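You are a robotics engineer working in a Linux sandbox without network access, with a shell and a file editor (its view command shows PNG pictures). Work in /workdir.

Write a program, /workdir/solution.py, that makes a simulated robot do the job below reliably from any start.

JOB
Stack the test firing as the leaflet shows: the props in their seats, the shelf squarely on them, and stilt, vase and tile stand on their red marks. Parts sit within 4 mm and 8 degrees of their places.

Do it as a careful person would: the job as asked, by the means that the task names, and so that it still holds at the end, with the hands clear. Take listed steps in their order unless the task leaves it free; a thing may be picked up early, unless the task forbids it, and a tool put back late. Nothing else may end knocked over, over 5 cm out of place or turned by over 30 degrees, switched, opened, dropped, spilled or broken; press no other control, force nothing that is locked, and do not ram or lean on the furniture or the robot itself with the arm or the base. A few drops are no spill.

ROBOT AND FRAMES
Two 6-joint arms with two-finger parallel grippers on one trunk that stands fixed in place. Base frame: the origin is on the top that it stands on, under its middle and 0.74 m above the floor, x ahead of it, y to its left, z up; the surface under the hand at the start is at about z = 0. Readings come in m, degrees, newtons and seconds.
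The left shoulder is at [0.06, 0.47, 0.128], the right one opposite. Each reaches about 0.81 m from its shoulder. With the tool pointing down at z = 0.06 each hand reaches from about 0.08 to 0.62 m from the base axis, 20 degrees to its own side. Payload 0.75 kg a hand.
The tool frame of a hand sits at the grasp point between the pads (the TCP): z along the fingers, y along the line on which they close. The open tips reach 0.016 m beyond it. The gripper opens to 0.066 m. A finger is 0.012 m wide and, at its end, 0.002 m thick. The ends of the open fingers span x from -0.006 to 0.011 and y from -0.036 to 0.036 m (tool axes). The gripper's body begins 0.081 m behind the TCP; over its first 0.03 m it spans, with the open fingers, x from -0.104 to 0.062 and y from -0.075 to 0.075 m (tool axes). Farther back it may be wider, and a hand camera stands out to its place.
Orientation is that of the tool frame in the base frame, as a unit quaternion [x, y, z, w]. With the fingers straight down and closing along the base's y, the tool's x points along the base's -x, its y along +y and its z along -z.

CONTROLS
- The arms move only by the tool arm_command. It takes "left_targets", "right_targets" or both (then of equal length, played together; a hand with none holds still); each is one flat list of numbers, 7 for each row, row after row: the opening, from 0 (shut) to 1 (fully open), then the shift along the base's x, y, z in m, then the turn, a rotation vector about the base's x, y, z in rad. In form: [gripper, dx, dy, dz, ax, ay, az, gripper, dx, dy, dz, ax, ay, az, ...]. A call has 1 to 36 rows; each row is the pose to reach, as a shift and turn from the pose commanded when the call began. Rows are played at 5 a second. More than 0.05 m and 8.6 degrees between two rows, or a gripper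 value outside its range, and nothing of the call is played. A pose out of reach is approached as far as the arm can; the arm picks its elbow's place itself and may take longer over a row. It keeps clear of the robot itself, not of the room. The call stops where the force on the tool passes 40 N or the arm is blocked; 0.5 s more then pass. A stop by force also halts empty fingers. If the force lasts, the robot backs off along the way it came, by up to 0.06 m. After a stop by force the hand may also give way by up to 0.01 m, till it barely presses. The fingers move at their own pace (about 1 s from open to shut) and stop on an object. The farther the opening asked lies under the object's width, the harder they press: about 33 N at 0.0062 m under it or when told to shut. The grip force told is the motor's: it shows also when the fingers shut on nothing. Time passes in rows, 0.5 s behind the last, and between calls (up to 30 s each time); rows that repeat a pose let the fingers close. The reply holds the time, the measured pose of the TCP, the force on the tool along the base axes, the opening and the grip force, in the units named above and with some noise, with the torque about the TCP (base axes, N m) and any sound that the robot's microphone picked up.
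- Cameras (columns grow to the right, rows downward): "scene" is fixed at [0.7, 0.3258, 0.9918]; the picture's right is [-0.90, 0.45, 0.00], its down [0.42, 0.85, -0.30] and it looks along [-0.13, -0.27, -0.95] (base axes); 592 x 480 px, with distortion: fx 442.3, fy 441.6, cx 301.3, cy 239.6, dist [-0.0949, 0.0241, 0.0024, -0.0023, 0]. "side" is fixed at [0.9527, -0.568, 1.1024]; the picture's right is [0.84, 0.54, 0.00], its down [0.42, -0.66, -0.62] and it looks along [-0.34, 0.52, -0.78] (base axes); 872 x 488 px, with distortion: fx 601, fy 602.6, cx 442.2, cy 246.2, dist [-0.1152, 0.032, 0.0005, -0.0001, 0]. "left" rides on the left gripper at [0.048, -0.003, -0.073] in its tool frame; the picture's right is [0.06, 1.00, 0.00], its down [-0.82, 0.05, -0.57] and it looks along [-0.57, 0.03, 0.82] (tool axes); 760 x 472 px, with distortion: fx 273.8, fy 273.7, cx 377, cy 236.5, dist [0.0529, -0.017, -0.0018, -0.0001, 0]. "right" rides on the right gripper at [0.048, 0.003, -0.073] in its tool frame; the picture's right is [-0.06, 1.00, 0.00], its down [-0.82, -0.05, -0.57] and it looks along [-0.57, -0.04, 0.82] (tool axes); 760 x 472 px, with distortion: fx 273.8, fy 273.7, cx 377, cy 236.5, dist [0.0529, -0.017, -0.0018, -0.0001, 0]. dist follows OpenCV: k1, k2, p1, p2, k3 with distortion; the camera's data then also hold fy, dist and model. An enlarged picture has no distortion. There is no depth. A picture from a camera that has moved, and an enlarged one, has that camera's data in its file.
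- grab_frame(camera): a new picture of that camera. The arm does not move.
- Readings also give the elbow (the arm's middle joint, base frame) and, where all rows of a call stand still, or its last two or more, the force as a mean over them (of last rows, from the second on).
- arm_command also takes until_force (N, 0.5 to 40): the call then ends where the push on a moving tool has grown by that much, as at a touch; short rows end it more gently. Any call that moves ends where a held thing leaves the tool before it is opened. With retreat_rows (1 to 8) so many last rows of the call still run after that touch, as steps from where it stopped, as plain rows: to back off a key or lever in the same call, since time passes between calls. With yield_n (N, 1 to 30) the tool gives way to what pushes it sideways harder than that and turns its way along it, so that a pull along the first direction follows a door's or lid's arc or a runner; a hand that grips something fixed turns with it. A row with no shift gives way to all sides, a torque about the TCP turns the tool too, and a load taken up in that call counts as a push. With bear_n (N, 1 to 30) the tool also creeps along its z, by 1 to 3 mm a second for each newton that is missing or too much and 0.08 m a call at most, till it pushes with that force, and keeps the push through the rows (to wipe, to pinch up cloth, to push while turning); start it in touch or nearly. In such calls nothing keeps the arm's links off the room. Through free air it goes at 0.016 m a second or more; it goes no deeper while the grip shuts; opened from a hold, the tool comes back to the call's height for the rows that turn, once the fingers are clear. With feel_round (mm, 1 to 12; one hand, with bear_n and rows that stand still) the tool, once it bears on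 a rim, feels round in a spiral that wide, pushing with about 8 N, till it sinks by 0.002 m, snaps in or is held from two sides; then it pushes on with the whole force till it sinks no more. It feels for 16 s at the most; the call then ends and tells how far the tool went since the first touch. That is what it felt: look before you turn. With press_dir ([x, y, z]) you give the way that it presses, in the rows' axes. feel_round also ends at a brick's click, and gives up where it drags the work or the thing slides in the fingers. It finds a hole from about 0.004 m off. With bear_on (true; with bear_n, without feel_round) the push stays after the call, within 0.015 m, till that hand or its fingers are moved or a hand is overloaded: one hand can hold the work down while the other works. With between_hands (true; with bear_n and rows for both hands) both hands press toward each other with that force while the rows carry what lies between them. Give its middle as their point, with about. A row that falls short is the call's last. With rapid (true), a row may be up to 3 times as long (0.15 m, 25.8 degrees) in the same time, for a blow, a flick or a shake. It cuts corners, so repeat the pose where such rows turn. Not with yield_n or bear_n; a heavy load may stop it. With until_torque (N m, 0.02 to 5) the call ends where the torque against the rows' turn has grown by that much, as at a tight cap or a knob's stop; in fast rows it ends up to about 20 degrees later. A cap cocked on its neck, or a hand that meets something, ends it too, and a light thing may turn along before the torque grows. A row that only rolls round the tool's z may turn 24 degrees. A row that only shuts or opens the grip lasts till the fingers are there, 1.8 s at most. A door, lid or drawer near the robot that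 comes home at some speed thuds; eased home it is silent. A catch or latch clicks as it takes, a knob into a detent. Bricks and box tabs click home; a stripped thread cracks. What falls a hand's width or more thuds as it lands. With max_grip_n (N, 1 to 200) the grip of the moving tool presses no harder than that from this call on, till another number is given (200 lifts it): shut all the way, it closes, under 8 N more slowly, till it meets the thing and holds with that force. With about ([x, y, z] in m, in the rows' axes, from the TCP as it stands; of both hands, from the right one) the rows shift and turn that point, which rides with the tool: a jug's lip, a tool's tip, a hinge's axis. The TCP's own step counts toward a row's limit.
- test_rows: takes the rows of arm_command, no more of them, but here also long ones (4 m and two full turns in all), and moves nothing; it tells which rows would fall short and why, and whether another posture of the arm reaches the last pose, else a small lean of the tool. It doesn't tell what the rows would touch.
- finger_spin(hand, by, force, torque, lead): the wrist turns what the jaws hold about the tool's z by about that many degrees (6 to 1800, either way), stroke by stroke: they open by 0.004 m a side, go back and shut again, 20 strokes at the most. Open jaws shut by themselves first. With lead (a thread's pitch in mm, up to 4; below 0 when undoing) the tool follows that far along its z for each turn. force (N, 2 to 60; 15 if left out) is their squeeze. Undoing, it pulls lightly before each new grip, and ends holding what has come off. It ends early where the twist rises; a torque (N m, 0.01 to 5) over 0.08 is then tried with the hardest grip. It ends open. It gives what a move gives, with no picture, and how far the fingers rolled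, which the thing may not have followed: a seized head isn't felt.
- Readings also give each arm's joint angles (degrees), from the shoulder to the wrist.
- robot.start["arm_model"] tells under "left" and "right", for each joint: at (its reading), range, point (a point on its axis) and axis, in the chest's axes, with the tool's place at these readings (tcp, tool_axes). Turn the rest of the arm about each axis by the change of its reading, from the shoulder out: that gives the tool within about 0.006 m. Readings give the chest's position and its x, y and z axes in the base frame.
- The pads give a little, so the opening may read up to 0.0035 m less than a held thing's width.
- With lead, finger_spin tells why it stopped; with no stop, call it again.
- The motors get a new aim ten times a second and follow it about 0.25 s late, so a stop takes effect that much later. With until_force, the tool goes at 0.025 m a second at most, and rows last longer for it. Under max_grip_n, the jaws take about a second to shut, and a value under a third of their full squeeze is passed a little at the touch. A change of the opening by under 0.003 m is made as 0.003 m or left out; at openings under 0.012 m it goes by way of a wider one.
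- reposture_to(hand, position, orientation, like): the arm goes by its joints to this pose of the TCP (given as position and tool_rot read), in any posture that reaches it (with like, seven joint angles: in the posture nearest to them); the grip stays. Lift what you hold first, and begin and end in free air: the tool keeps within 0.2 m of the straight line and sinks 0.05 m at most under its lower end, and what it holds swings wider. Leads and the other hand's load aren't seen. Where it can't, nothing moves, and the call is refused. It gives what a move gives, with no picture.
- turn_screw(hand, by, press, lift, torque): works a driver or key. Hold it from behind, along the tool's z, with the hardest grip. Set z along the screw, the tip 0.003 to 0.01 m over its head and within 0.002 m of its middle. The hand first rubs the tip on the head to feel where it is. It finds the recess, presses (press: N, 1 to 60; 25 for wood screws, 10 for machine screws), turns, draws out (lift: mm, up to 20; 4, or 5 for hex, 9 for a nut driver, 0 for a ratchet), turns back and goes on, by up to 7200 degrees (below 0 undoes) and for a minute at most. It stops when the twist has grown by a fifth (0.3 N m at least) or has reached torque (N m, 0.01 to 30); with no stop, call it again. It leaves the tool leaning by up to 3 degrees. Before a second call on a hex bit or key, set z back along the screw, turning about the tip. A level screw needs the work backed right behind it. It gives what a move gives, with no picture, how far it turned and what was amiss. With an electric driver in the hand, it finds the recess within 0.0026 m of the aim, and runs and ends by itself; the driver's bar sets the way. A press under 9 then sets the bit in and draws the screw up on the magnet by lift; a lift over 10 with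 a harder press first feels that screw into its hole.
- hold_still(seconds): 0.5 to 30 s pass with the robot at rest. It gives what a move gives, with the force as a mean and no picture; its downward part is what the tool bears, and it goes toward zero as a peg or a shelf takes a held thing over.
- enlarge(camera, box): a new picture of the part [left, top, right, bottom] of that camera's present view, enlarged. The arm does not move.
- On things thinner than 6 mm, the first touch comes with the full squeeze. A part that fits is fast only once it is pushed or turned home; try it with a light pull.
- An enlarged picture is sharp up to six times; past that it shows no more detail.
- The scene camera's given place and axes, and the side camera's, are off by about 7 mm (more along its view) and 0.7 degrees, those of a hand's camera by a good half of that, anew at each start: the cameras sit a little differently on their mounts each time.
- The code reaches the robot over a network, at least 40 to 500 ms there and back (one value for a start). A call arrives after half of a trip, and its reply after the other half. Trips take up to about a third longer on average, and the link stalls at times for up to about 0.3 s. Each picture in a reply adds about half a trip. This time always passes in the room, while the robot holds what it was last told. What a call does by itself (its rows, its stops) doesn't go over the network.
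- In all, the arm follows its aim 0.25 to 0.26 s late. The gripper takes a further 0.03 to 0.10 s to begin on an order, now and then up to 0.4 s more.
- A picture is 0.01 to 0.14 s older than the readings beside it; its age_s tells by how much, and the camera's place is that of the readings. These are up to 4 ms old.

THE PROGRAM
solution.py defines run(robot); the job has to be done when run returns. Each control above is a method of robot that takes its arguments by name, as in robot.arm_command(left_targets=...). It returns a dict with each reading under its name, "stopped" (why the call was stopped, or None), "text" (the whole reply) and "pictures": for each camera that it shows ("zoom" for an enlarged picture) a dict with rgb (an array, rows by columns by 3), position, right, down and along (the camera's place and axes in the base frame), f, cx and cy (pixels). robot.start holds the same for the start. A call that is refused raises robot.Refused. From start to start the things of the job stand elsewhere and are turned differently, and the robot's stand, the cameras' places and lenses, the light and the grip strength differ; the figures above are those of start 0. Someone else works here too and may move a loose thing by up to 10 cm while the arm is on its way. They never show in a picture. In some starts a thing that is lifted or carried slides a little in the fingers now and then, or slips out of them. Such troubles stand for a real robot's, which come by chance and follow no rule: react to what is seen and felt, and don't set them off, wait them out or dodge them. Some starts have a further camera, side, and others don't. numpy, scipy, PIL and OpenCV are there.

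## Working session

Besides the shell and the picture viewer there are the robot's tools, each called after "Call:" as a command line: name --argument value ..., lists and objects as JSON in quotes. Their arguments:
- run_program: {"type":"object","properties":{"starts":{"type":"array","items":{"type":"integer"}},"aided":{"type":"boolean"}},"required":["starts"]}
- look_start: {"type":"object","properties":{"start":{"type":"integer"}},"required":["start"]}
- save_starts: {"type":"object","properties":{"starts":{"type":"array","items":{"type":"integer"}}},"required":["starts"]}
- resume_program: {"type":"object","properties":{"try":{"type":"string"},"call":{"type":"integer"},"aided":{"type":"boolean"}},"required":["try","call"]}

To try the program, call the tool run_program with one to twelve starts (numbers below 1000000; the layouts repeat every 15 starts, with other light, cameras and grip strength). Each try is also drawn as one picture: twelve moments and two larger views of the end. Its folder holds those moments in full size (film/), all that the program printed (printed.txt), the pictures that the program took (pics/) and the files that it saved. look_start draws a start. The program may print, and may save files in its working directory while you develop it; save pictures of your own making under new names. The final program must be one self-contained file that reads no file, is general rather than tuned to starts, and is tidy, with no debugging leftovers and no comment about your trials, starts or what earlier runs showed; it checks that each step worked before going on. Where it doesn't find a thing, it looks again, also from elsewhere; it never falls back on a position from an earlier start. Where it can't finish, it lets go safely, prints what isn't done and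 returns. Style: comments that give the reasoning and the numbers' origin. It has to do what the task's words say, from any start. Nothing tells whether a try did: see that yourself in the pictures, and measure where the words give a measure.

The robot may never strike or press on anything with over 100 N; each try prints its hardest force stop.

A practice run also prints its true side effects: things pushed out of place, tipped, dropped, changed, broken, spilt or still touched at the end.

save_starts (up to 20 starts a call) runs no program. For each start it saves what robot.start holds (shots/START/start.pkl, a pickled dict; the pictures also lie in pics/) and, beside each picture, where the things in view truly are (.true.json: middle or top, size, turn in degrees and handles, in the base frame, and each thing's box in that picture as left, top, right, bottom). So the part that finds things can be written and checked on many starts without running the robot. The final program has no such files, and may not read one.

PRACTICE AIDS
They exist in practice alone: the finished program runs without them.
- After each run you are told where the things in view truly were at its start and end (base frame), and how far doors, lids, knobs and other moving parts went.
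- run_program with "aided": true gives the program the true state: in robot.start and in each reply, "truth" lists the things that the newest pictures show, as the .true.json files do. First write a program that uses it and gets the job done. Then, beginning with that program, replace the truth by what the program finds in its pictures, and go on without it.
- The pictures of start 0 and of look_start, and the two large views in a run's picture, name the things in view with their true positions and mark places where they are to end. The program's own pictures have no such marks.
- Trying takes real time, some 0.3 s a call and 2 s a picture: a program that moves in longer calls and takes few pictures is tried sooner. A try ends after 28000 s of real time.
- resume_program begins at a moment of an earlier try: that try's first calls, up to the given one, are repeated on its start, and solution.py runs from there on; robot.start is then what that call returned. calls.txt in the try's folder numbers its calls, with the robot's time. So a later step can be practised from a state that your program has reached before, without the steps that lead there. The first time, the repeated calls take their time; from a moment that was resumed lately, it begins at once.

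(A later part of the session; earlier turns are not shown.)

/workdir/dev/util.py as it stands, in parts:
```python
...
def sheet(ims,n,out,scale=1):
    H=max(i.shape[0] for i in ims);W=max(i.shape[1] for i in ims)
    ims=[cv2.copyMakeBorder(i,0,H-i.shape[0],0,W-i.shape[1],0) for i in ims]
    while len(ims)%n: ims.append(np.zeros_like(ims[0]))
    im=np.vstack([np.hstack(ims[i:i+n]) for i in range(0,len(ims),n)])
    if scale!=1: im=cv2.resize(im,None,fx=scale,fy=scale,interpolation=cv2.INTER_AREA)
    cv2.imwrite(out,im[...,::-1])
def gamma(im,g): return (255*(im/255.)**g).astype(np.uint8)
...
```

Call:
run_program --starts '[0,1,2,3,5,8,9,10,11,12,13,14]' --aided true

```text
start 0: the program ran to its end; ended at 19 s after 23 calls; force stops 0; side effects: none; picture: runs/011_start0/film.png
truly, at the start (base frame, m): kiln prop middle [0.54, -0.205, 0.044], turned 90.0 degrees; kiln prop middle [0.528, -0.143, 0.044], turned 90.0 degrees; kiln prop middle [0.54, -0.081, 0.044], turned 90.0 degrees; crown stilt middle [0.54, 0.25, 0.019], turned 90.0 degrees; glazed tea bowl middle [0.54, 0.345, 0.03], turned 90.0 degrees; slotted kiln shelf middle [0.4, 0.325, 0.047], turned 90.0 degrees; glazed bud vase middle [0.385, -0.2, 0.047], turned 90.0 degrees; tile stand middle [0.457, -0.11, 0.021], turned 90.0 degrees; dipped test tile middle [0.37, -0.06, 0.042], turned 90.0 degrees; dipped test tile middle [0.37, -0.12, 0.042], turned 90.0 degrees; test firing leaflet middle [0.181, 0.025, 0.133], turned 89.0 degrees; kiln floor slab middle [0.435, 0.09, 0.027], turned 90.0 degrees; kiln ware board middle [0.455, 0.09, 0.021], turned 90.0 degrees
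truly, at the end (base frame, m): kiln prop middle [0.54, -0.205, 0.044], turned 90.0 degrees; kiln prop middle [0.528, -0.143, 0.044], turned 90.0 degrees; kiln prop middle [0.54, -0.081, 0.044], turned 90.0 degrees; crown stilt middle [0.54, 0.25, 0.019], turned 90.0 degrees; glazed tea bowl middle [0.54, 0.345, 0.03], turned 90.0 degrees; slotted kiln shelf middle [0.4, 0.325, 0.047], turned 90.0 degrees; glazed bud vase middle [0.385, -0.2, 0.047], turned 90.0 degrees; tile stand middle [0.457, -0.11, 0.021], turned 90.0 degrees; dipped test tile middle [0.37, -0.06, 0.042], turned 90.0 degrees; dipped test tile middle [0.37, -0.12, 0.042], turned 90.0 degrees

start 1: the program ran to its end; ended at 28 s after 23 calls; force stops 0; side effects: none; picture: runs/011_start1/film.png
truly, at the start (base frame, m): kiln prop middle [0.54, -0.205, 0.044], turned 90.0 degrees; kiln prop middle [0.528, -0.143, 0.044], turned 90.0 degrees; kiln prop middle [0.54, -0.081, 0.044], turned 90.0 degrees; crown stilt middle [0.54, 0.25, 0.019], turned 90.0 degrees; glazed tea bowl middle [0.54, 0.345, 0.03], turned 90.0 degrees; slotted kiln shelf middle [0.4, 0.325, 0.047], turned 90.0 degrees; glazed bud vase middle [0.385, -0.2, 0.047], turned 90.0 degrees; tile stand middle [0.457, -0.11, 0.021], turned 90.0 degrees; dipped test tile middle [0.37, -0.06, 0.042], turned 90.0 degrees; dipped test tile middle [0.37, -0.12, 0.042], turned 90.0 degrees; test firing leaflet middle [0.19, 0.134, 0.133], turned 88.0 degrees; kiln floor slab middle [0.435, 0.09, 0.027], turned 90.0 degrees; kiln ware board middle [0.455, 0.09, 0.021], turned 90.0 degrees
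truly, at the end (base frame, m): kiln prop middle [0.54, -0.205, 0.044], turned 90.0 degrees; kiln prop middle [0.528, -0.143, 0.044], turned 90.0 degrees; kiln prop middle [0.54, -0.081, 0.044], turned 90.0 degrees; crown stilt middle [0.54, 0.25, 0.019], turned 90.0 degrees; glazed tea bowl middle [0.54, 0.345, 0.03], turned 90.0 degrees; slotted kiln shelf middle [0.4, 0.325, 0.047], turned 90.0 degrees; glazed bud vase middle [0.385, -0.2, 0.047], turned 90.0 degrees; tile stand middle [0.457, -0.11, 0.021], turned 90.0 degrees; dipped test tile middle [0.37, -0.06, 0.042], turned 90.0 degrees; dipped test tile middle [0.37, -0.12, 0.042], turned 90.0 degrees; test firing leaflet middle [0.19, 0.134, 0.133], turned 88.0 degrees

start 2: the program ran to its end; ended at 27 s after 24 calls; force stops 0; side effects: none; picture: runs/011_start2/film.png
truly, at the start (base frame, m): kiln prop middle [0.54, -0.205, 0.044], turned 90.0 degrees; kiln prop middle [0.528, -0.143, 0.044], turned 90.0 degrees; kiln prop middle [0.54, -0.081, 0.044], turned 90.0 degrees; crown stilt middle [0.54, 0.25, 0.019], turned 90.0 degrees; glazed tea bowl middle [0.54, 0.345, 0.03], turned 90.0 degrees; slotted kiln shelf middle [0.4, 0.325, 0.047], turned 90.0 degrees; glazed bud vase middle [0.385, -0.2, 0.047], turned 90.0 degrees; tile stand middle [0.457, -0.11, 0.021], turned 90.0 degrees; dipped test tile middle [0.37, -0.06, 0.042], turned 90.0 degrees; dipped test tile middle [0.37, -0.12, 0.042], turned 90.0 degrees; test firing leaflet middle [0.167, 0.078, 0.133], turned 93.0 degrees; kiln floor slab middle [0.435, 0.09, 0.027], turned 90.0 degrees; kiln ware board middle [0.455, 0.09, 0.021], turned 90.0 degrees
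truly, at the end (base frame, m): kiln prop middle [0.54, -0.205, 0.044], turned 90.0 degrees; kiln prop middle [0.528, -0.143, 0.044], turned 90.0 degrees; kiln prop middle [0.54, -0.081, 0.044], turned 90.0 degrees; crown stilt middle [0.54, 0.25, 0.019], turned 90.0 degrees; glazed tea bowl middle [0.54, 0.345, 0.03], turned 90.0 degrees; slotted kiln shelf middle [0.4, 0.325, 0.047], turned 90.0 degrees; glazed bud vase middle [0.385, -0.2, 0.047], turned 90.0 degrees; tile stand middle [0.457, -0.11, 0.021], turned 90.0 degrees; dipped test tile middle [0.37, -0.06, 0.042], turned 90.0 degrees; dipped test tile middle [0.37, -0.12, 0.042], turned 90.0 degrees

start 3: the program ran to its end; ended at 31 s after 24 calls; force stops 0; side effects: none; picture: runs/011_start3/film.png
truly, at the start (base frame, m): kiln prop middle [0.54, -0.205, 0.044], turned 90.0 degrees; kiln prop middle [0.528, -0.143, 0.044], turned 90.0 degrees; kiln prop middle [0.54, -0.081, 0.044], turned 90.0 degrees; crown stilt middle [0.54, 0.25, 0.019], turned 90.0 degrees; glazed tea bowl middle [0.54, 0.345, 0.03], turned 90.0 degrees; slotted kiln shelf middle [0.4, 0.325, 0.047], turned 90.0 degrees; glazed bud vase middle [0.385, -0.2, 0.047], turned 90.0 degrees; tile stand middle [0.457, -0.11, 0.021], turned 90.0 degrees; dipped test tile middle [0.37, -0.06, 0.042], turned 90.0 degrees; dipped test tile middle [0.37, -0.12, 0.042], turned 90.0 degrees; test firing leaflet middle [0.167, 0.009, 0.133], turned 89.0 degrees; kiln floor slab middle [0.435, 0.09, 0.027], turned 90.0 degrees; kiln ware board middle [0.455, 0.09, 0.021], turned 90.0 degrees
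truly, at the end (base frame, m): kiln prop middle [0.54, -0.205, 0.044], turned 90.0 degrees; kiln prop middle [0.528, -0.143, 0.044], turned 90.0 degrees; kiln prop middle [0.54, -0.081, 0.044], turned 90.0 degrees; crown stilt middle [0.54, 0.25, 0.019], turned 90.0 degrees; glazed tea bowl middle [0.54, 0.345, 0.03], turned 90.0 degrees; slotted kiln shelf middle [0.4, 0.325, 0.047], turned 90.0 degrees; glazed bud vase middle [0.385, -0.2, 0.047], turned 90.0 degrees; tile stand middle [0.457, -0.11, 0.021], turned 90.0 degrees; dipped test tile middle [0.37, -0.06, 0.042], turned 90.0 degrees; dipped test tile middle [0.37, -0.12, 0.042], turned 90.0 degrees

start 5: the program ran to its end; ended at 25 s after 23 calls; force stops 0; side effects: none; picture: runs/011_start5/film.png
truly, at the start (base frame, m): kiln prop middle [0.54, -0.205, 0.044], turned 90.0 degrees; kiln prop middle [0.528, -0.143, 0.044], turned 90.0 degrees; kiln prop middle [0.54, -0.081, 0.044], turned 90.0 degrees; crown stilt middle [0.54, 0.25, 0.019], turned 90.0 degrees; glazed tea bowl middle [0.54, 0.345, 0.03], turned 90.0 degrees; slotted kiln shelf middle [0.4, 0.325, 0.047], turned 90.0 degrees; glazed bud vase middle [0.385, -0.2, 0.047], turned 90.0 degrees; tile stand middle [0.457, -0.11, 0.021], turned 90.0 degrees; dipped test tile middle [0.37, -0.06, 0.042], turned 90.0 degrees; dipped test tile middle [0.37, -0.12, 0.042], turned 90.0 degrees; test firing leaflet middle [0.168, 0.058, 0.133], turned 87.0 degrees; kiln floor slab middle [0.435, 0.09, 0.027], turned 90.0 degrees; kiln ware board middle [0.455, 0.09, 0.021], turned 90.0 degrees
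truly, at the end (base frame, m): kiln prop middle [0.54, -0.205, 0.044], turned 90.0 degrees; kiln prop middle [0.528, -0.143, 0.044], turned 90.0 degrees; kiln prop middle [0.54, -0.081, 0.044], turned 90.0 degrees; crown stilt middle [0.54, 0.25, 0.019], turned 90.0 degrees; glazed tea bowl middle [0.54, 0.345, 0.03], turned 90.0 degrees; slotted kiln shelf middle [0.4, 0.325, 0.047], turned 90.0 degrees; glazed bud vase middle [0.385, -0.2, 0.047], turned 90.0 degrees; tile stand middle [0.457, -0.11, 0.021], turned 90.0 degrees; dipped test tile middle [0.37, -0.06, 0.042], turned 90.0 degrees; dipped test tile middle [0.37, -0.12, 0.042], turned 90.0 degrees

start 8: the program ran to its end; ended at 21 s after 24 calls; force stops 0; side effects: none; picture: runs/011_start8/film.png
truly, at the start (base frame, m): kiln prop middle [0.54, -0.205, 0.044], turned 90.0 degrees; kiln prop middle [0.528, -0.143, 0.044], turned 90.0 degrees; kiln prop middle [0.54, -0.081, 0.044], turned 90.0 degrees; crown stilt middle [0.54, 0.25, 0.019], turned 90.0 degrees; glazed tea bowl middle [0.54, 0.345, 0.03], turned 90.0 degrees; slotted kiln shelf middle [0.4, 0.325, 0.047], turned 90.0 degrees; glazed bud vase middle [0.385, -0.2, 0.047], turned 90.0 degrees; tile stand middle [0.457, -0.11, 0.021], turned 90.0 degrees; dipped test tile middle [0.37, -0.06, 0.042], turned 90.0 degrees; dipped test tile middle [0.37, -0.12, 0.042], turned 90.0 degrees; kiln floor slab middle [0.435, 0.09, 0.027], turned 90.0 degrees; test firing leaflet middle [0.164, 0.157, 0.133], turned 91.0 degrees; kiln ware board middle [0.455, 0.09, 0.021], turned 90.0 degrees
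truly, at the end (base frame, m): kiln prop middle [0.54, -0.205, 0.044], turned 90.0 degrees; kiln prop middle [0.528, -0.143, 0.044], turned 90.0 degrees; kiln prop middle [0.54, -0.081, 0.044], turned 90.0 degrees; crown stilt middle [0.54, 0.25, 0.019], turned 90.0 degrees; glazed tea bowl middle [0.54, 0.345, 0.03], turned 90.0 degrees; slotted kiln shelf middle [0.4, 0.325, 0.047], turned 90.0 degrees; glazed bud vase middle [0.385, -0.2, 0.047], turned 90.0 degrees; tile stand middle [0.457, -0.11, 0.021], turned 90.0 degrees; dipped test tile middle [0.37, -0.06, 0.042], turned 90.0 degrees; dipped test tile middle [0.37, -0.12, 0.042], turned 90.0 degrees; test firing leaflet middle [0.164, 0.157, 0.133], turned 91.0 degrees

start 9: the program ran to its end; ended at 25 s after 23 calls; force stops 0; side effects: none; picture: runs/011_start9/film.png
truly, at the start (base frame, m): kiln prop middle [0.54, -0.205, 0.044], turned 90.0 degrees; kiln prop middle [0.528, -0.143, 0.044], turned 90.0 degrees; kiln prop middle [0.54, -0.081, 0.044], turned 90.0 degrees; crown stilt middle [0.54, 0.25, 0.019], turned 90.0 degrees; glazed tea bowl middle [0.54, 0.345, 0.03], turned 90.0 degrees; slotted kiln shelf middle [0.4, 0.325, 0.047], turned 90.0 degrees; glazed bud vase middle [0.385, -0.2, 0.047], turned 90.0 degrees; tile stand middle [0.457, -0.11, 0.021], turned 90.0 degrees; dipped test tile middle [0.37, -0.06, 0.042], turned 90.0 degrees; dipped test tile middle [0.37, -0.12, 0.042], turned 90.0 degrees; test firing leaflet middle [0.178, 0.063, 0.133], turned 86.0 degrees; kiln floor slab middle [0.435, 0.09, 0.027], turned 90.0 degrees; kiln ware board middle [0.455, 0.09, 0.021], turned 90.0 degrees
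truly, at the end (base frame, m): kiln prop middle [0.54, -0.205, 0.044], turned 90.0 degrees; kiln prop middle [0.528, -0.143, 0.044], turned 90.0 degrees; kiln prop middle [0.54, -0.081, 0.044], turned 90.0 degrees; crown stilt middle [0.54, 0.25, 0.019], turned 90.0 degrees; glazed tea bowl middle [0.54, 0.345, 0.03], turned 90.0 degrees; slotted kiln shelf middle [0.4, 0.325, 0.047], turned 90.0 degrees; glazed bud vase middle [0.385, -0.2, 0.047], turned 90.0 degrees; tile stand middle [0.457, -0.11, 0.021], turned 90.0 degrees; dipped test tile middle [0.37, -0.06, 0.042], turned 90.0 degrees; dipped test tile middle [0.37, -0.12, 0.042], turned 90.0 degrees

start 10: the program ran to its end; ended at 31 s after 24 calls; force stops 0; side effects: none; picture: runs/011_start10/film.png
truly, at the start (base frame, m): kiln prop middle [0.54, -0.305, 0.044], turned 90.0 degrees; kiln prop middle [0.528, -0.243, 0.044], turned 90.0 degrees; kiln prop middle [0.54, -0.181, 0.044], turned 90.0 degrees; crown stilt middle [0.54, 0.15, 0.019], turned 90.0 degrees; glazed tea bowl middle [0.54, 0.245, 0.03], turned 90.0 degrees; slotted kiln shelf middle [0.4, 0.225, 0.047], turned 90.0 degrees; glazed bud vase middle [0.385, -0.3, 0.047], turned 90.0 degrees; tile stand middle [0.457, -0.21, 0.021], turned 90.0 degrees; dipped test tile middle [0.37, -0.16, 0.042], turned 90.0 degrees; dipped test tile middle [0.37, -0.22, 0.042], turned 90.0 degrees; test firing leaflet middle [0.186, 0.094, 0.133], turned 92.0 degrees; kiln floor slab middle [0.435, -0.01, 0.027], turned 90.0 degrees; kiln ware board middle [0.455, -0.01, 0.021], turned 90.0 degrees
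truly, at the end (base frame, m): kiln prop middle [0.54, -0.305, 0.044], turned 90.0 degrees; kiln prop middle [0.528, -0.243, 0.044], turned 90.0 degrees; kiln prop middle [0.54, -0.181, 0.044], turned 90.0 degrees; crown stilt middle [0.54, 0.15, 0.019], turned 90.0 degrees; glazed tea bowl middle [0.54, 0.245, 0.03], turned 90.0 degrees; slotted kiln shelf middle [0.4, 0.225, 0.047], turned 90.0 degrees; glazed bud vase middle [0.385, -0.3, 0.047], turned 90.0 degrees; tile stand middle [0.457, -0.21, 0.021], turned 90.0 degrees; dipped test tile middle [0.37, -0.16, 0.042], turned 90.0 degrees; dipped test tile middle [0.37, -0.22, 0.042], turned 90.0 degrees

start 11: the program ran to its end; ended at 30 s after 23 calls; force stops 0; side effects: none; picture: runs/011_start11/film.png
truly, at the start (base frame, m): kiln prop middle [0.54, -0.205, 0.044], turned 90.0 degrees; kiln prop middle [0.528, -0.143, 0.044], turned 90.0 degrees; kiln prop middle [0.54, -0.081, 0.044], turned 90.0 degrees; crown stilt middle [0.54, 0.25, 0.019], turned 90.0 degrees; glazed tea bowl middle [0.54, 0.345, 0.03], turned 90.0 degrees; slotted kiln shelf middle [0.4, 0.325, 0.047], turned 90.0 degrees; glazed bud vase middle [0.385, -0.2, 0.047], turned 90.0 degrees; tile stand middle [0.457, -0.11, 0.021], turned 90.0 degrees; dipped test tile middle [0.37, -0.06, 0.042], turned 90.0 degrees; dipped test tile middle [0.37, -0.12, 0.042], turned 90.0 degrees; test firing leaflet middle [0.18, 0.077, 0.133], turned 93.0 degrees; kiln floor slab middle [0.435, 0.09, 0.027], turned 90.0 degrees; kiln ware board middle [0.455, 0.09, 0.021], turned 90.0 degrees
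truly, at the end (base frame, m): kiln prop middle [0.54, -0.205, 0.044], turned 90.0 degrees; kiln prop middle [0.528, -0.143, 0.044], turned 90.0 degrees; kiln prop middle [0.54, -0.081, 0.044], turned 90.0 degrees; crown stilt middle [0.54, 0.25, 0.019], turned 90.0 degrees; glazed tea bowl middle [0.54, 0.345, 0.03], turned 90.0 degrees; slotted kiln shelf middle [0.4, 0.325, 0.047], turned 90.0 degrees; glazed bud vase middle [0.385, -0.2, 0.047], turned 90.0 degrees; tile stand middle [0.457, -0.11, 0.021], turned 90.0 degrees; dipped test tile middle [0.37, -0.06, 0.042], turned 90.0 degrees; dipped test tile middle [0.37, -0.12, 0.042], turned 90.0 degrees

start 12: the program ran to its end; ended at 22 s after 23 calls; force stops 0; side effects: none; picture: runs/011_start12/film.png
truly, at the start (base frame, m): kiln prop middle [0.54, -0.205, 0.044], turned 90.0 degrees; kiln prop middle [0.528, -0.143, 0.044], turned 90.0 degrees; kiln prop middle [0.54, -0.081, 0.044], turned 90.0 degrees; crown stilt middle [0.54, 0.25, 0.019], turned 90.0 degrees; glazed tea bowl middle [0.54, 0.345, 0.03], turned 90.0 degrees; slotted kiln shelf middle [0.4, 0.325, 0.047], turned 90.0 degrees; glazed bud vase middle [0.385, -0.2, 0.047], turned 90.0 degrees; tile stand middle [0.457, -0.11, 0.021], turned 90.0 degrees; dipped test tile middle [0.37, -0.06, 0.042], turned 90.0 degrees; dipped test tile middle [0.37, -0.12, 0.042], turned 90.0 degrees; test firing leaflet middle [0.176, 0.074, 0.133], turned 86.0 degrees; kiln floor slab middle [0.435, 0.09, 0.027], turned 90.0 degrees; kiln ware board middle [0.455, 0.09, 0.021], turned 90.0 degrees
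truly, at the end (base frame, m): kiln prop middle [0.54, -0.205, 0.044], turned 90.0 degrees; kiln prop middle [0.528, -0.143, 0.044], turned 90.0 degrees; kiln prop middle [0.54, -0.081, 0.044], turned 90.0 degrees; crown stilt middle [0.54, 0.25, 0.019], turned 90.0 degrees; glazed tea bowl middle [0.54, 0.345, 0.03], turned 90.0 degrees; slotted kiln shelf middle [0.4, 0.325, 0.047], turned 90.0 degrees; glazed bud vase middle [0.385, -0.2, 0.047], turned 90.0 degrees; tile stand middle [0.457, -0.11, 0.021], turned 90.0 degrees; dipped test tile middle [0.37, -0.06, 0.042], turned 90.0 degrees; dipped test tile middle [0.37, -0.12, 0.042], turned 90.0 degrees

start 13: the program ran to its end; ended at 24 s after 24 calls; force stops 0; side effects: none; picture: runs/011_start13/film.png
truly, at the start (base frame, m): kiln prop middle [0.54, -0.205, 0.044], turned 90.0 degrees; kiln prop middle [0.528, -0.143, 0.044], turned 90.0 degrees; kiln prop middle [0.54, -0.081, 0.044], turned 90.0 degrees; crown stilt middle [0.54, 0.25, 0.019], turned 90.0 degrees; glazed tea bowl middle [0.54, 0.345, 0.03], turned 90.0 degrees; slotted kiln shelf middle [0.4, 0.325, 0.047], turned 90.0 degrees; glazed bud vase middle [0.385, -0.2, 0.047], turned 90.0 degrees; tile stand middle [0.457, -0.11, 0.021], turned 90.0 degrees; dipped test tile middle [0.37, -0.06, 0.042], turned 90.0 degrees; dipped test tile middle [0.37, -0.12, 0.042], turned 90.0 degrees; test firing leaflet middle [0.172, 0.124, 0.133], turned 94.0 degrees; kiln floor slab middle [0.435, 0.09, 0.027], turned 90.0 degrees; kiln ware board middle [0.455, 0.09, 0.021], turned 90.0 degrees
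truly, at the end (base frame, m): kiln prop middle [0.54, -0.205, 0.044], turned 90.0 degrees; kiln prop middle [0.528, -0.143, 0.044], turned 90.0 degrees; kiln prop middle [0.54, -0.081, 0.044], turned 90.0 degrees; crown stilt middle [0.54, 0.25, 0.019], turned 90.0 degrees; glazed tea bowl middle [0.54, 0.345, 0.03], turned 90.0 degrees; slotted kiln shelf middle [0.4, 0.325, 0.047], turned 90.0 degrees; glazed bud vase middle [0.385, -0.2, 0.047], turned 90.0 degrees; tile stand middle [0.457, -0.11, 0.021], turned 90.0 degrees; dipped test tile middle [0.37, -0.06, 0.042], turned 90.0 degrees; dipped test tile middle [0.37, -0.12, 0.042], turned 90.0 degrees; test firing leaflet middle [0.172, 0.124, 0.133], turned 94.0 degrees

start 14: the program ran to its end; ended at 20 s after 23 calls; force stops 0; side effects: none; picture: runs/011_start14/film.png
truly, at the start (base frame, m): kiln prop middle [0.54, -0.205, 0.044], turned 90.0 degrees; kiln prop middle [0.528, -0.143, 0.044], turned 90.0 degrees; kiln prop middle [0.54, -0.081, 0.044], turned 90.0 degrees; crown stilt middle [0.54, 0.25, 0.019], turned 90.0 degrees; glazed tea bowl middle [0.54, 0.345, 0.03], turned 90.0 degrees; slotted kiln shelf middle [0.4, 0.325, 0.047], turned 90.0 degrees; glazed bud vase middle [0.385, -0.2, 0.047], turned 90.0 degrees; tile stand middle [0.457, -0.11, 0.021], turned 90.0 degrees; dipped test tile middle [0.37, -0.06, 0.042], turned 90.0 degrees; dipped test tile middle [0.37, -0.12, 0.042], turned 90.0 degrees; test firing leaflet middle [0.193, 0.155, 0.133], turned 88.0 degrees; kiln floor slab middle [0.435, 0.09, 0.027], turned 90.0 degrees; kiln ware board middle [0.455, 0.09, 0.021], turned 90.0 degrees
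truly, at the end (base frame, m): kiln prop middle [0.54, -0.205, 0.044], turned 90.0 degrees; kiln prop middle [0.528, -0.143, 0.044], turned 90.0 degrees; kiln prop middle [0.54, -0.081, 0.044], turned 90.0 degrees; crown stilt middle [0.54, 0.25, 0.019], turned 90.0 degrees; glazed tea bowl middle [0.54, 0.345, 0.03], turned 90.0 degrees; slotted kiln shelf middle [0.4, 0.325, 0.047], turned 90.0 degrees; glazed bud vase middle [0.385, -0.2, 0.047], turned 90.0 degrees; tile stand middle [0.457, -0.11, 0.021], turned 90.0 degrees; dipped test tile middle [0.37, -0.06, 0.042], turned 90.0 degrees; dipped test tile middle [0.37, -0.12, 0.042], turned 90.0 degrees; test firing leaflet middle [0.193, 0.155, 0.133], turned 88.0 degrees
```

```bash
cd /workdir/dev && cat > t3.py <<'EOF'
from util import *
ims=[];f=[]
for st in (0,1,2,3,5,8,9,10,11,12,13,14):
    L={e['name']:e for e in pickle.load(open(f'../runs/011_start{st}/log.pkl','rb'))}
    im=L['side_leaf']['pic']['rgb']; im=cv2.resize(im,None,fx=560/im.shape[0],fy=560/im.shape[0],interpolation=cv2.INTER_CUBIC)
    ims.append(im[:,:600].copy())
    if st in (0,5): f+=[L[f'{h}_{g}_z']['pic']['rgb'] for h in ('left',) for g in (1,0.5,0.1)]
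    print(st,[ (round(L[f'left_{g}']['r']['left_grip_width'],4),round(L[f'left_{g}']['r']['right_grip_width'],4)) for g in (1,0.5,0.1)], L['side_leaf']['pic']['rgb'].shape, L['left_1_z']['pic']['rgb'].shape)
sheet(ims,4,'../v/a.png'); sheet([gamma(i,0.5) for i in f[:3]+f[3:]],2,'../v/b.png')
EOF
python t3.py
```

```text
0 [(0.066, 0.066), (0.033, 0.033), (0.006, 0.006)] (487, 872, 3) (473, 760, 3)
1 [(0.0661, 0.0661), (0.0329, 0.0329), (0.0059, 0.0059)] (487, 872, 3) (473, 760, 3)
2 [(0.066, 0.066), (0.033, 0.033), (0.006, 0.006)] (487, 872, 3) (473, 760, 3)
3 [(0.0659, 0.0659), (0.0331, 0.0331), (0.0061, 0.0061)] (487, 872, 3) (473, 760, 3)
5 [(0.066, 0.066), (0.033, 0.033), (0.006, 0.006)] (487, 872, 3) (473, 760, 3)
8 [(0.0661, 0.0661), (0.033, 0.033), (0.0059, 0.0059)] (487, 872, 3) (473, 760, 3)
9 [(0.0659, 0.0659), (0.0331, 0.0331), (0.0059, 0.0059)] (487, 872, 3) (473, 760, 3)
10 [(0.066, 0.066), (0.033, 0.033), (0.006, 0.006)] (487, 872, 3) (473, 760, 3)
11 [(0.066, 0.066), (0.033, 0.033), (0.006, 0.006)] (487, 872, 3) (473, 760, 3)
12 [(0.066, 0.066), (0.033, 0.033), (0.006, 0.006)] (487, 872, 3) (473, 760, 3)
13 [(0.066, 0.066), (0.0329, 0.0329), (0.0059, 0.0059)] (487, 872, 3) (473, 760, 3)
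14 [(0.0659, 0.0659), (0.0331, 0.0331), (0.0061, 0.0061)] (487, 872, 3) (473, 760, 3)
```

View /workdir/v/a.png

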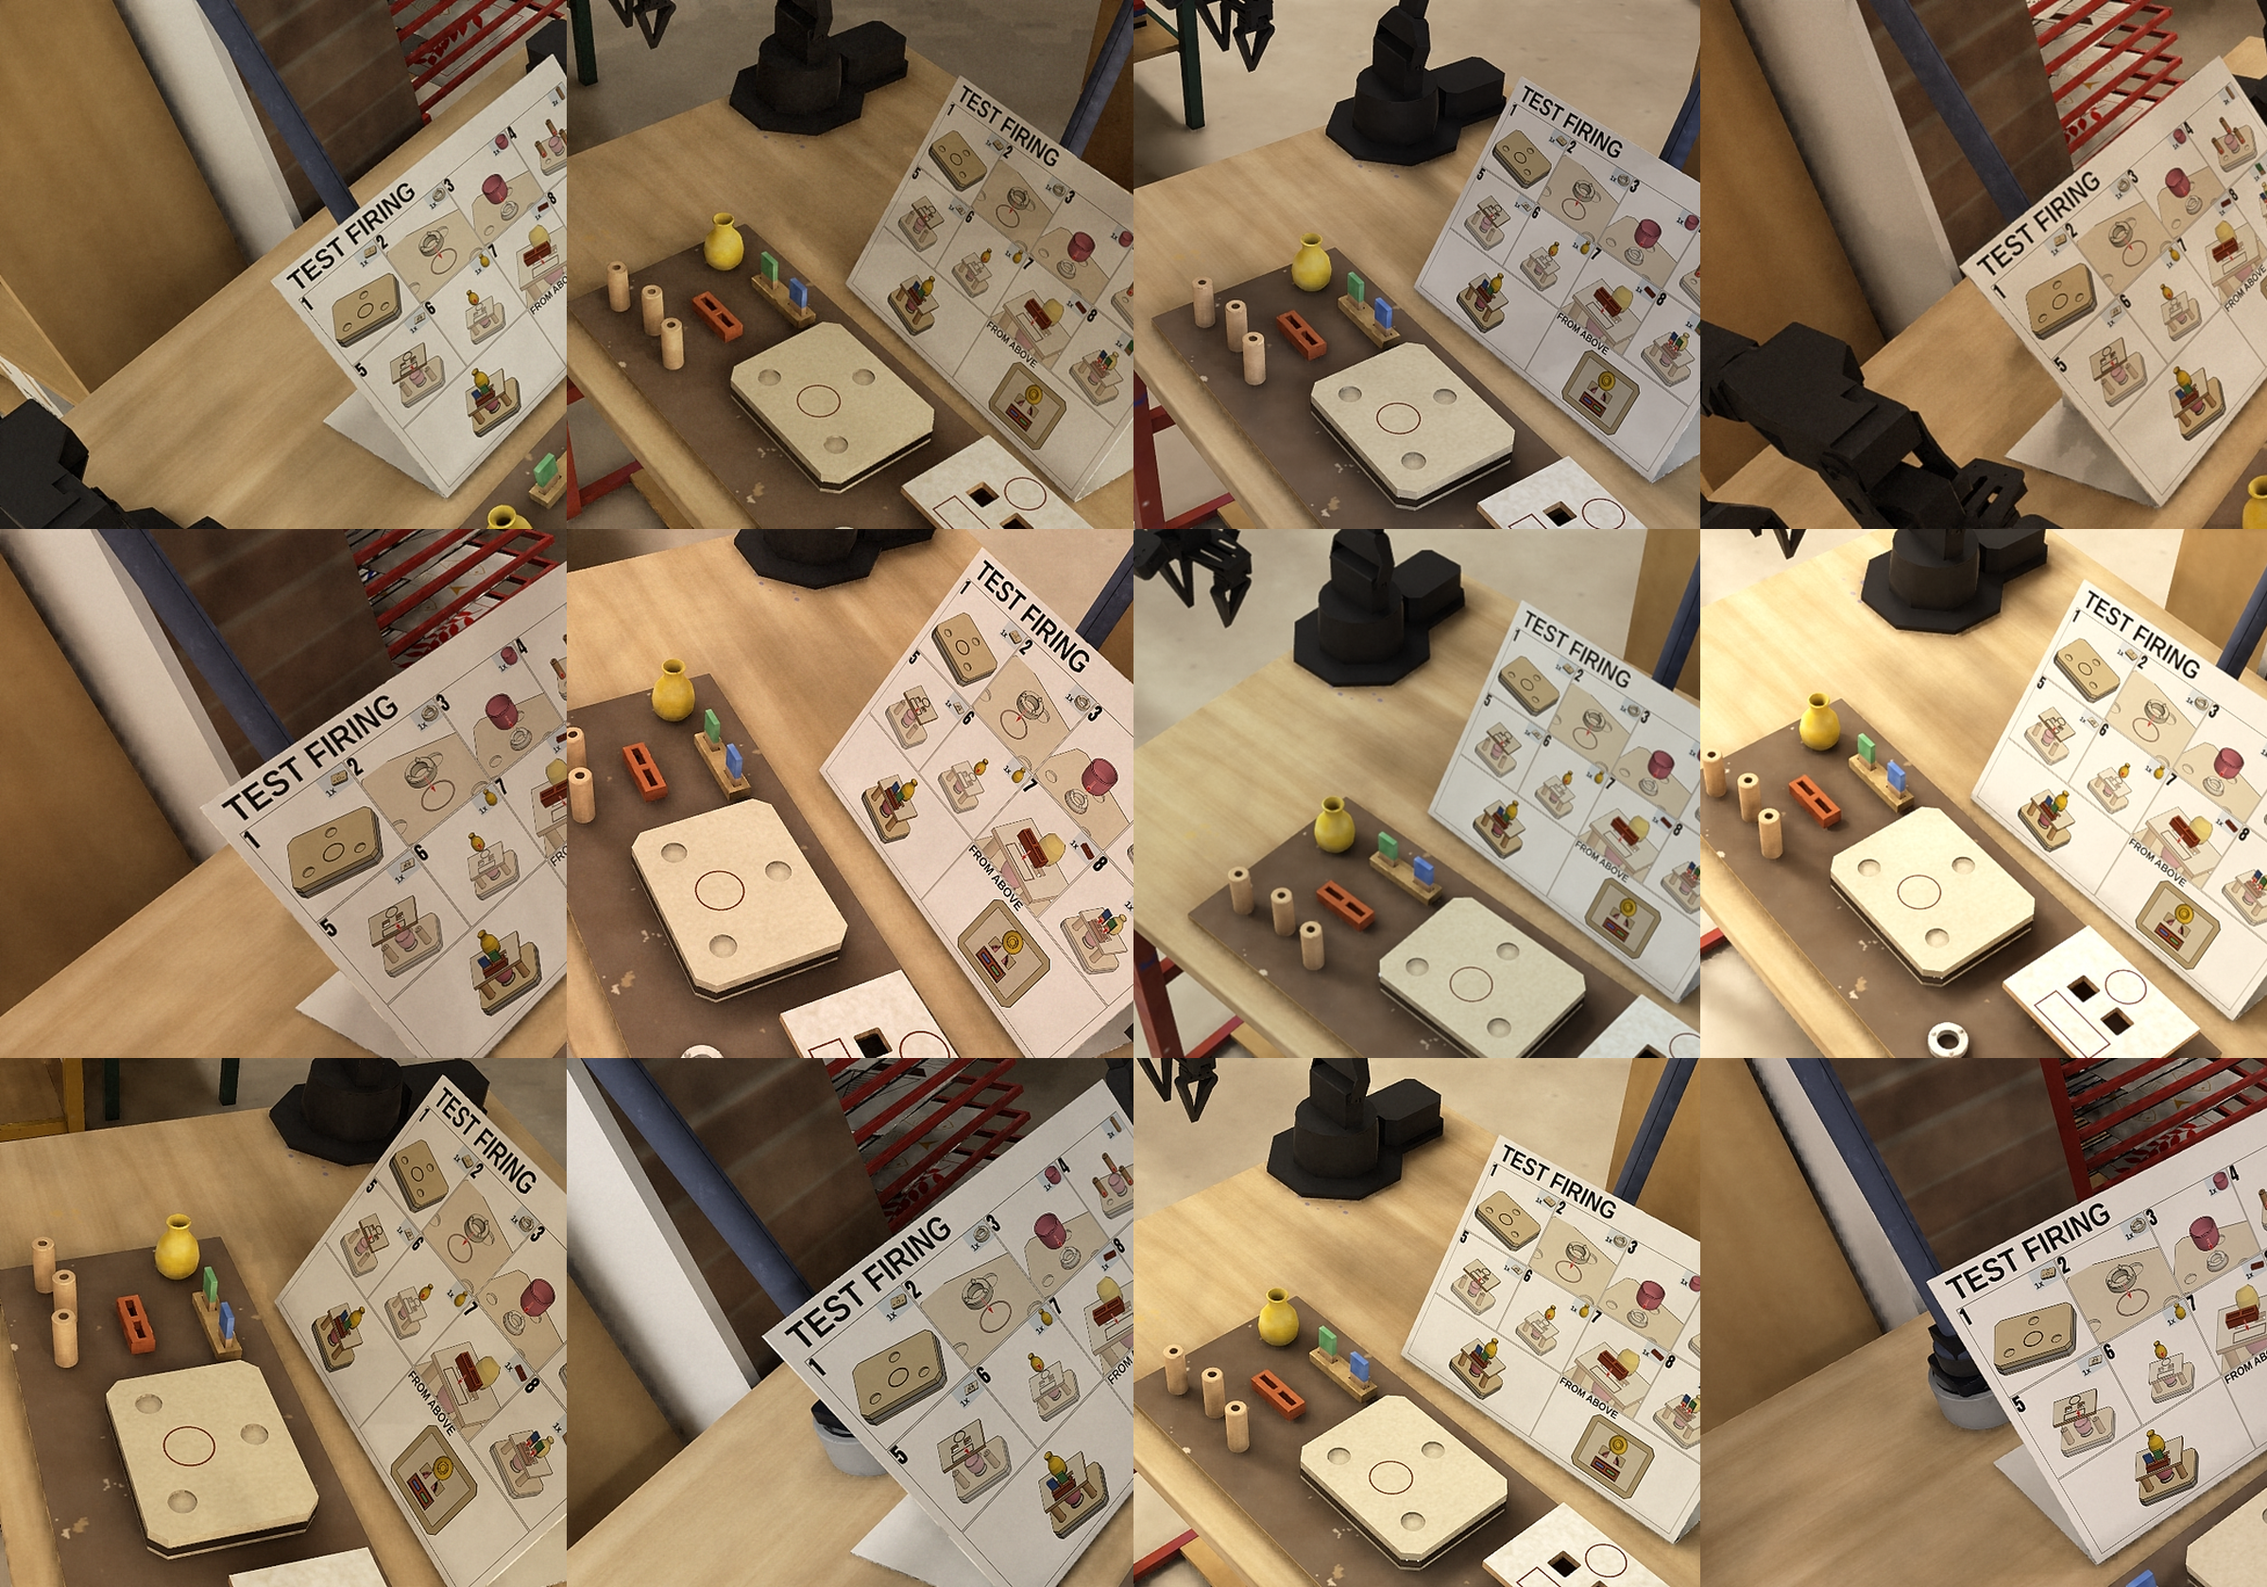

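View /workdir/v/b.png

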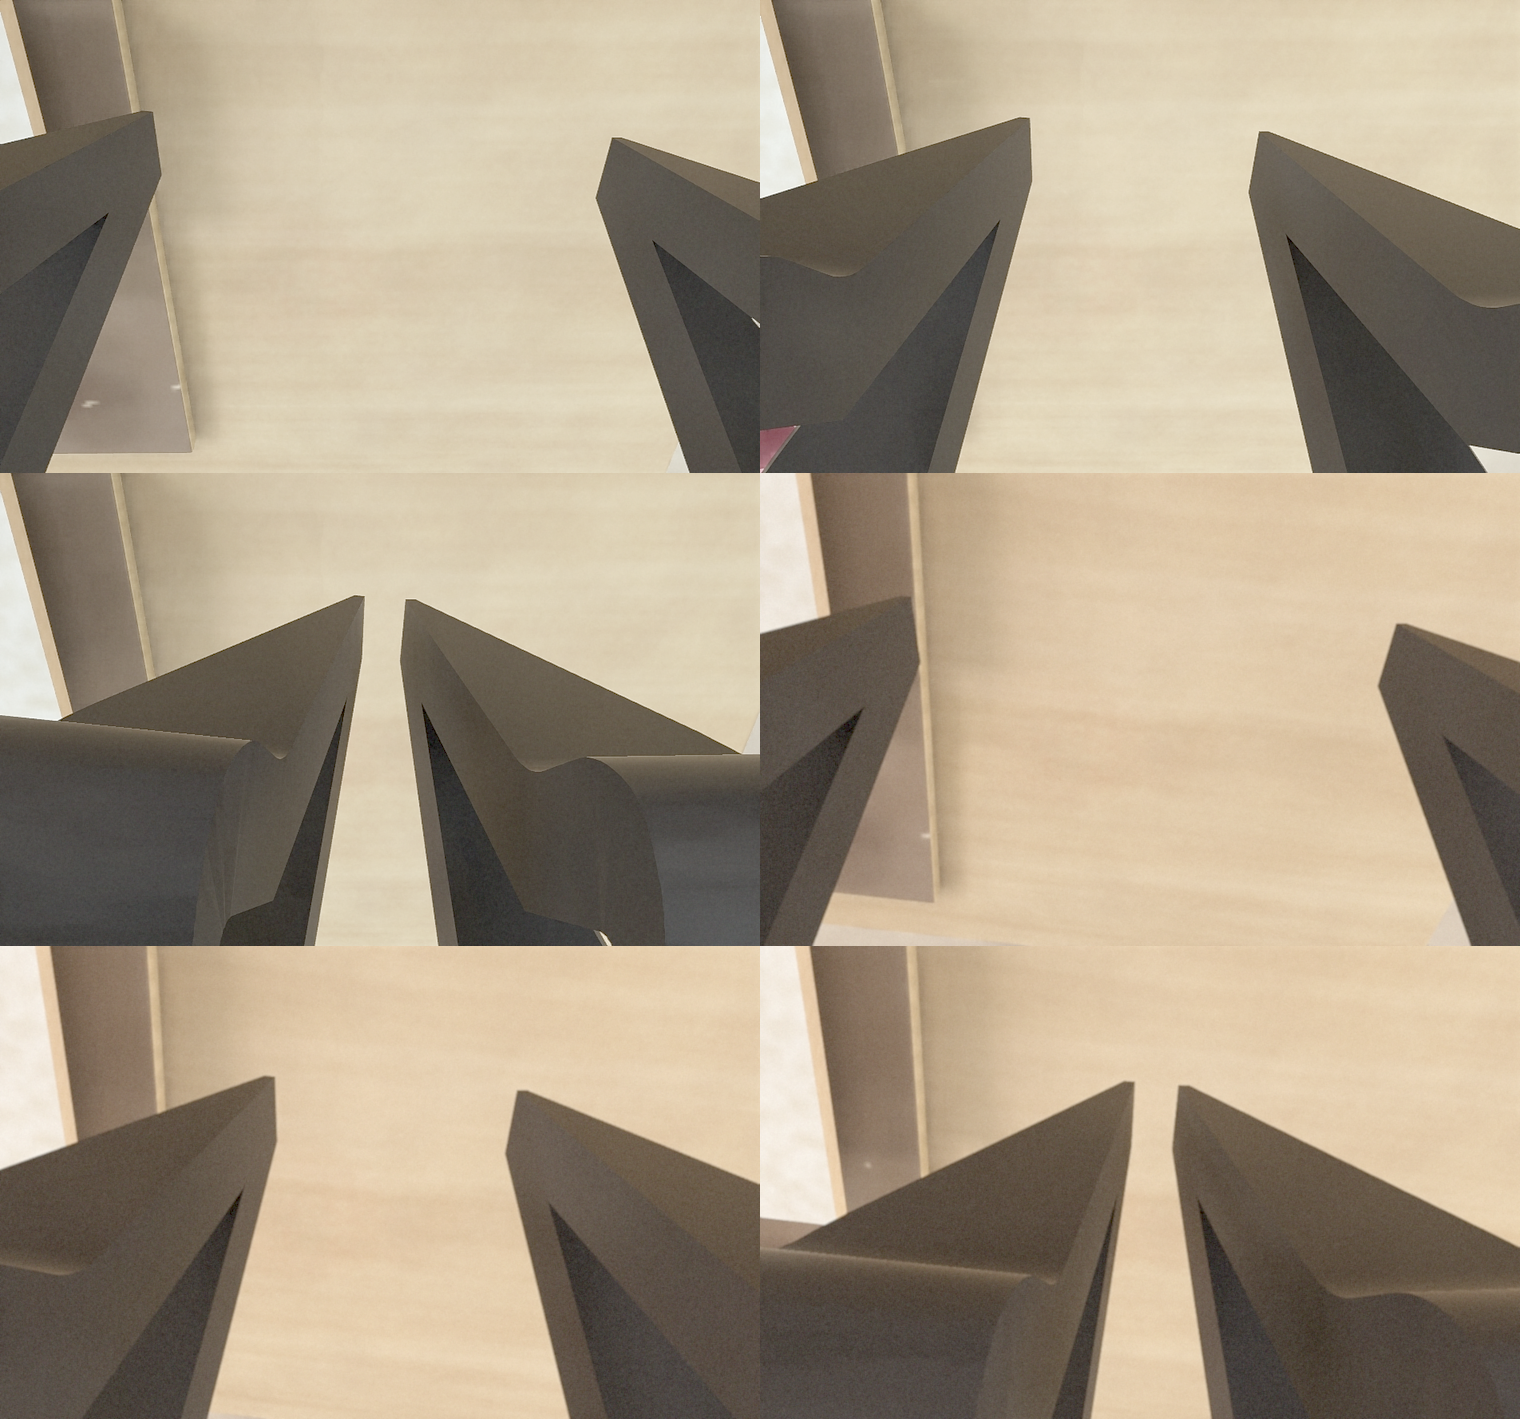

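```bash
cd /workdir/dev && cat > t4.py <<'EOF'
from util import *
L={e['name']:e for e in pickle.load(open(f'../runs/011_start10/log.pkl','rb'))}
ims=[]
for g in (1,0.5,0.1):
    im=gamma(L[f'left_{g}']['pic']['rgb'],0.45)[140:]
    im=cv2.resize(im,None,fx=2,fy=2,interpolation=cv2.INTER_CUBIC)
    for x in range(0,760,50): cv2.line(im,(2*x,0),(2*x,8),(255,0,0)); cv2.putText(im,str(x),(2*x,22),0,0.4,(255,0,0))
    for y in range(150,472,50): cv2.line(im,(0,2*(y-140)),(8,2*(y-140)),(255,0,0)); cv2.putText(im,str(y),(10,2*(y-140)),0,0.4,(255,0,0))
    ims.append(im)
sheet(ims,1,'../v/a.png')
EOF
python t4.py
```

```text
(no output)
```

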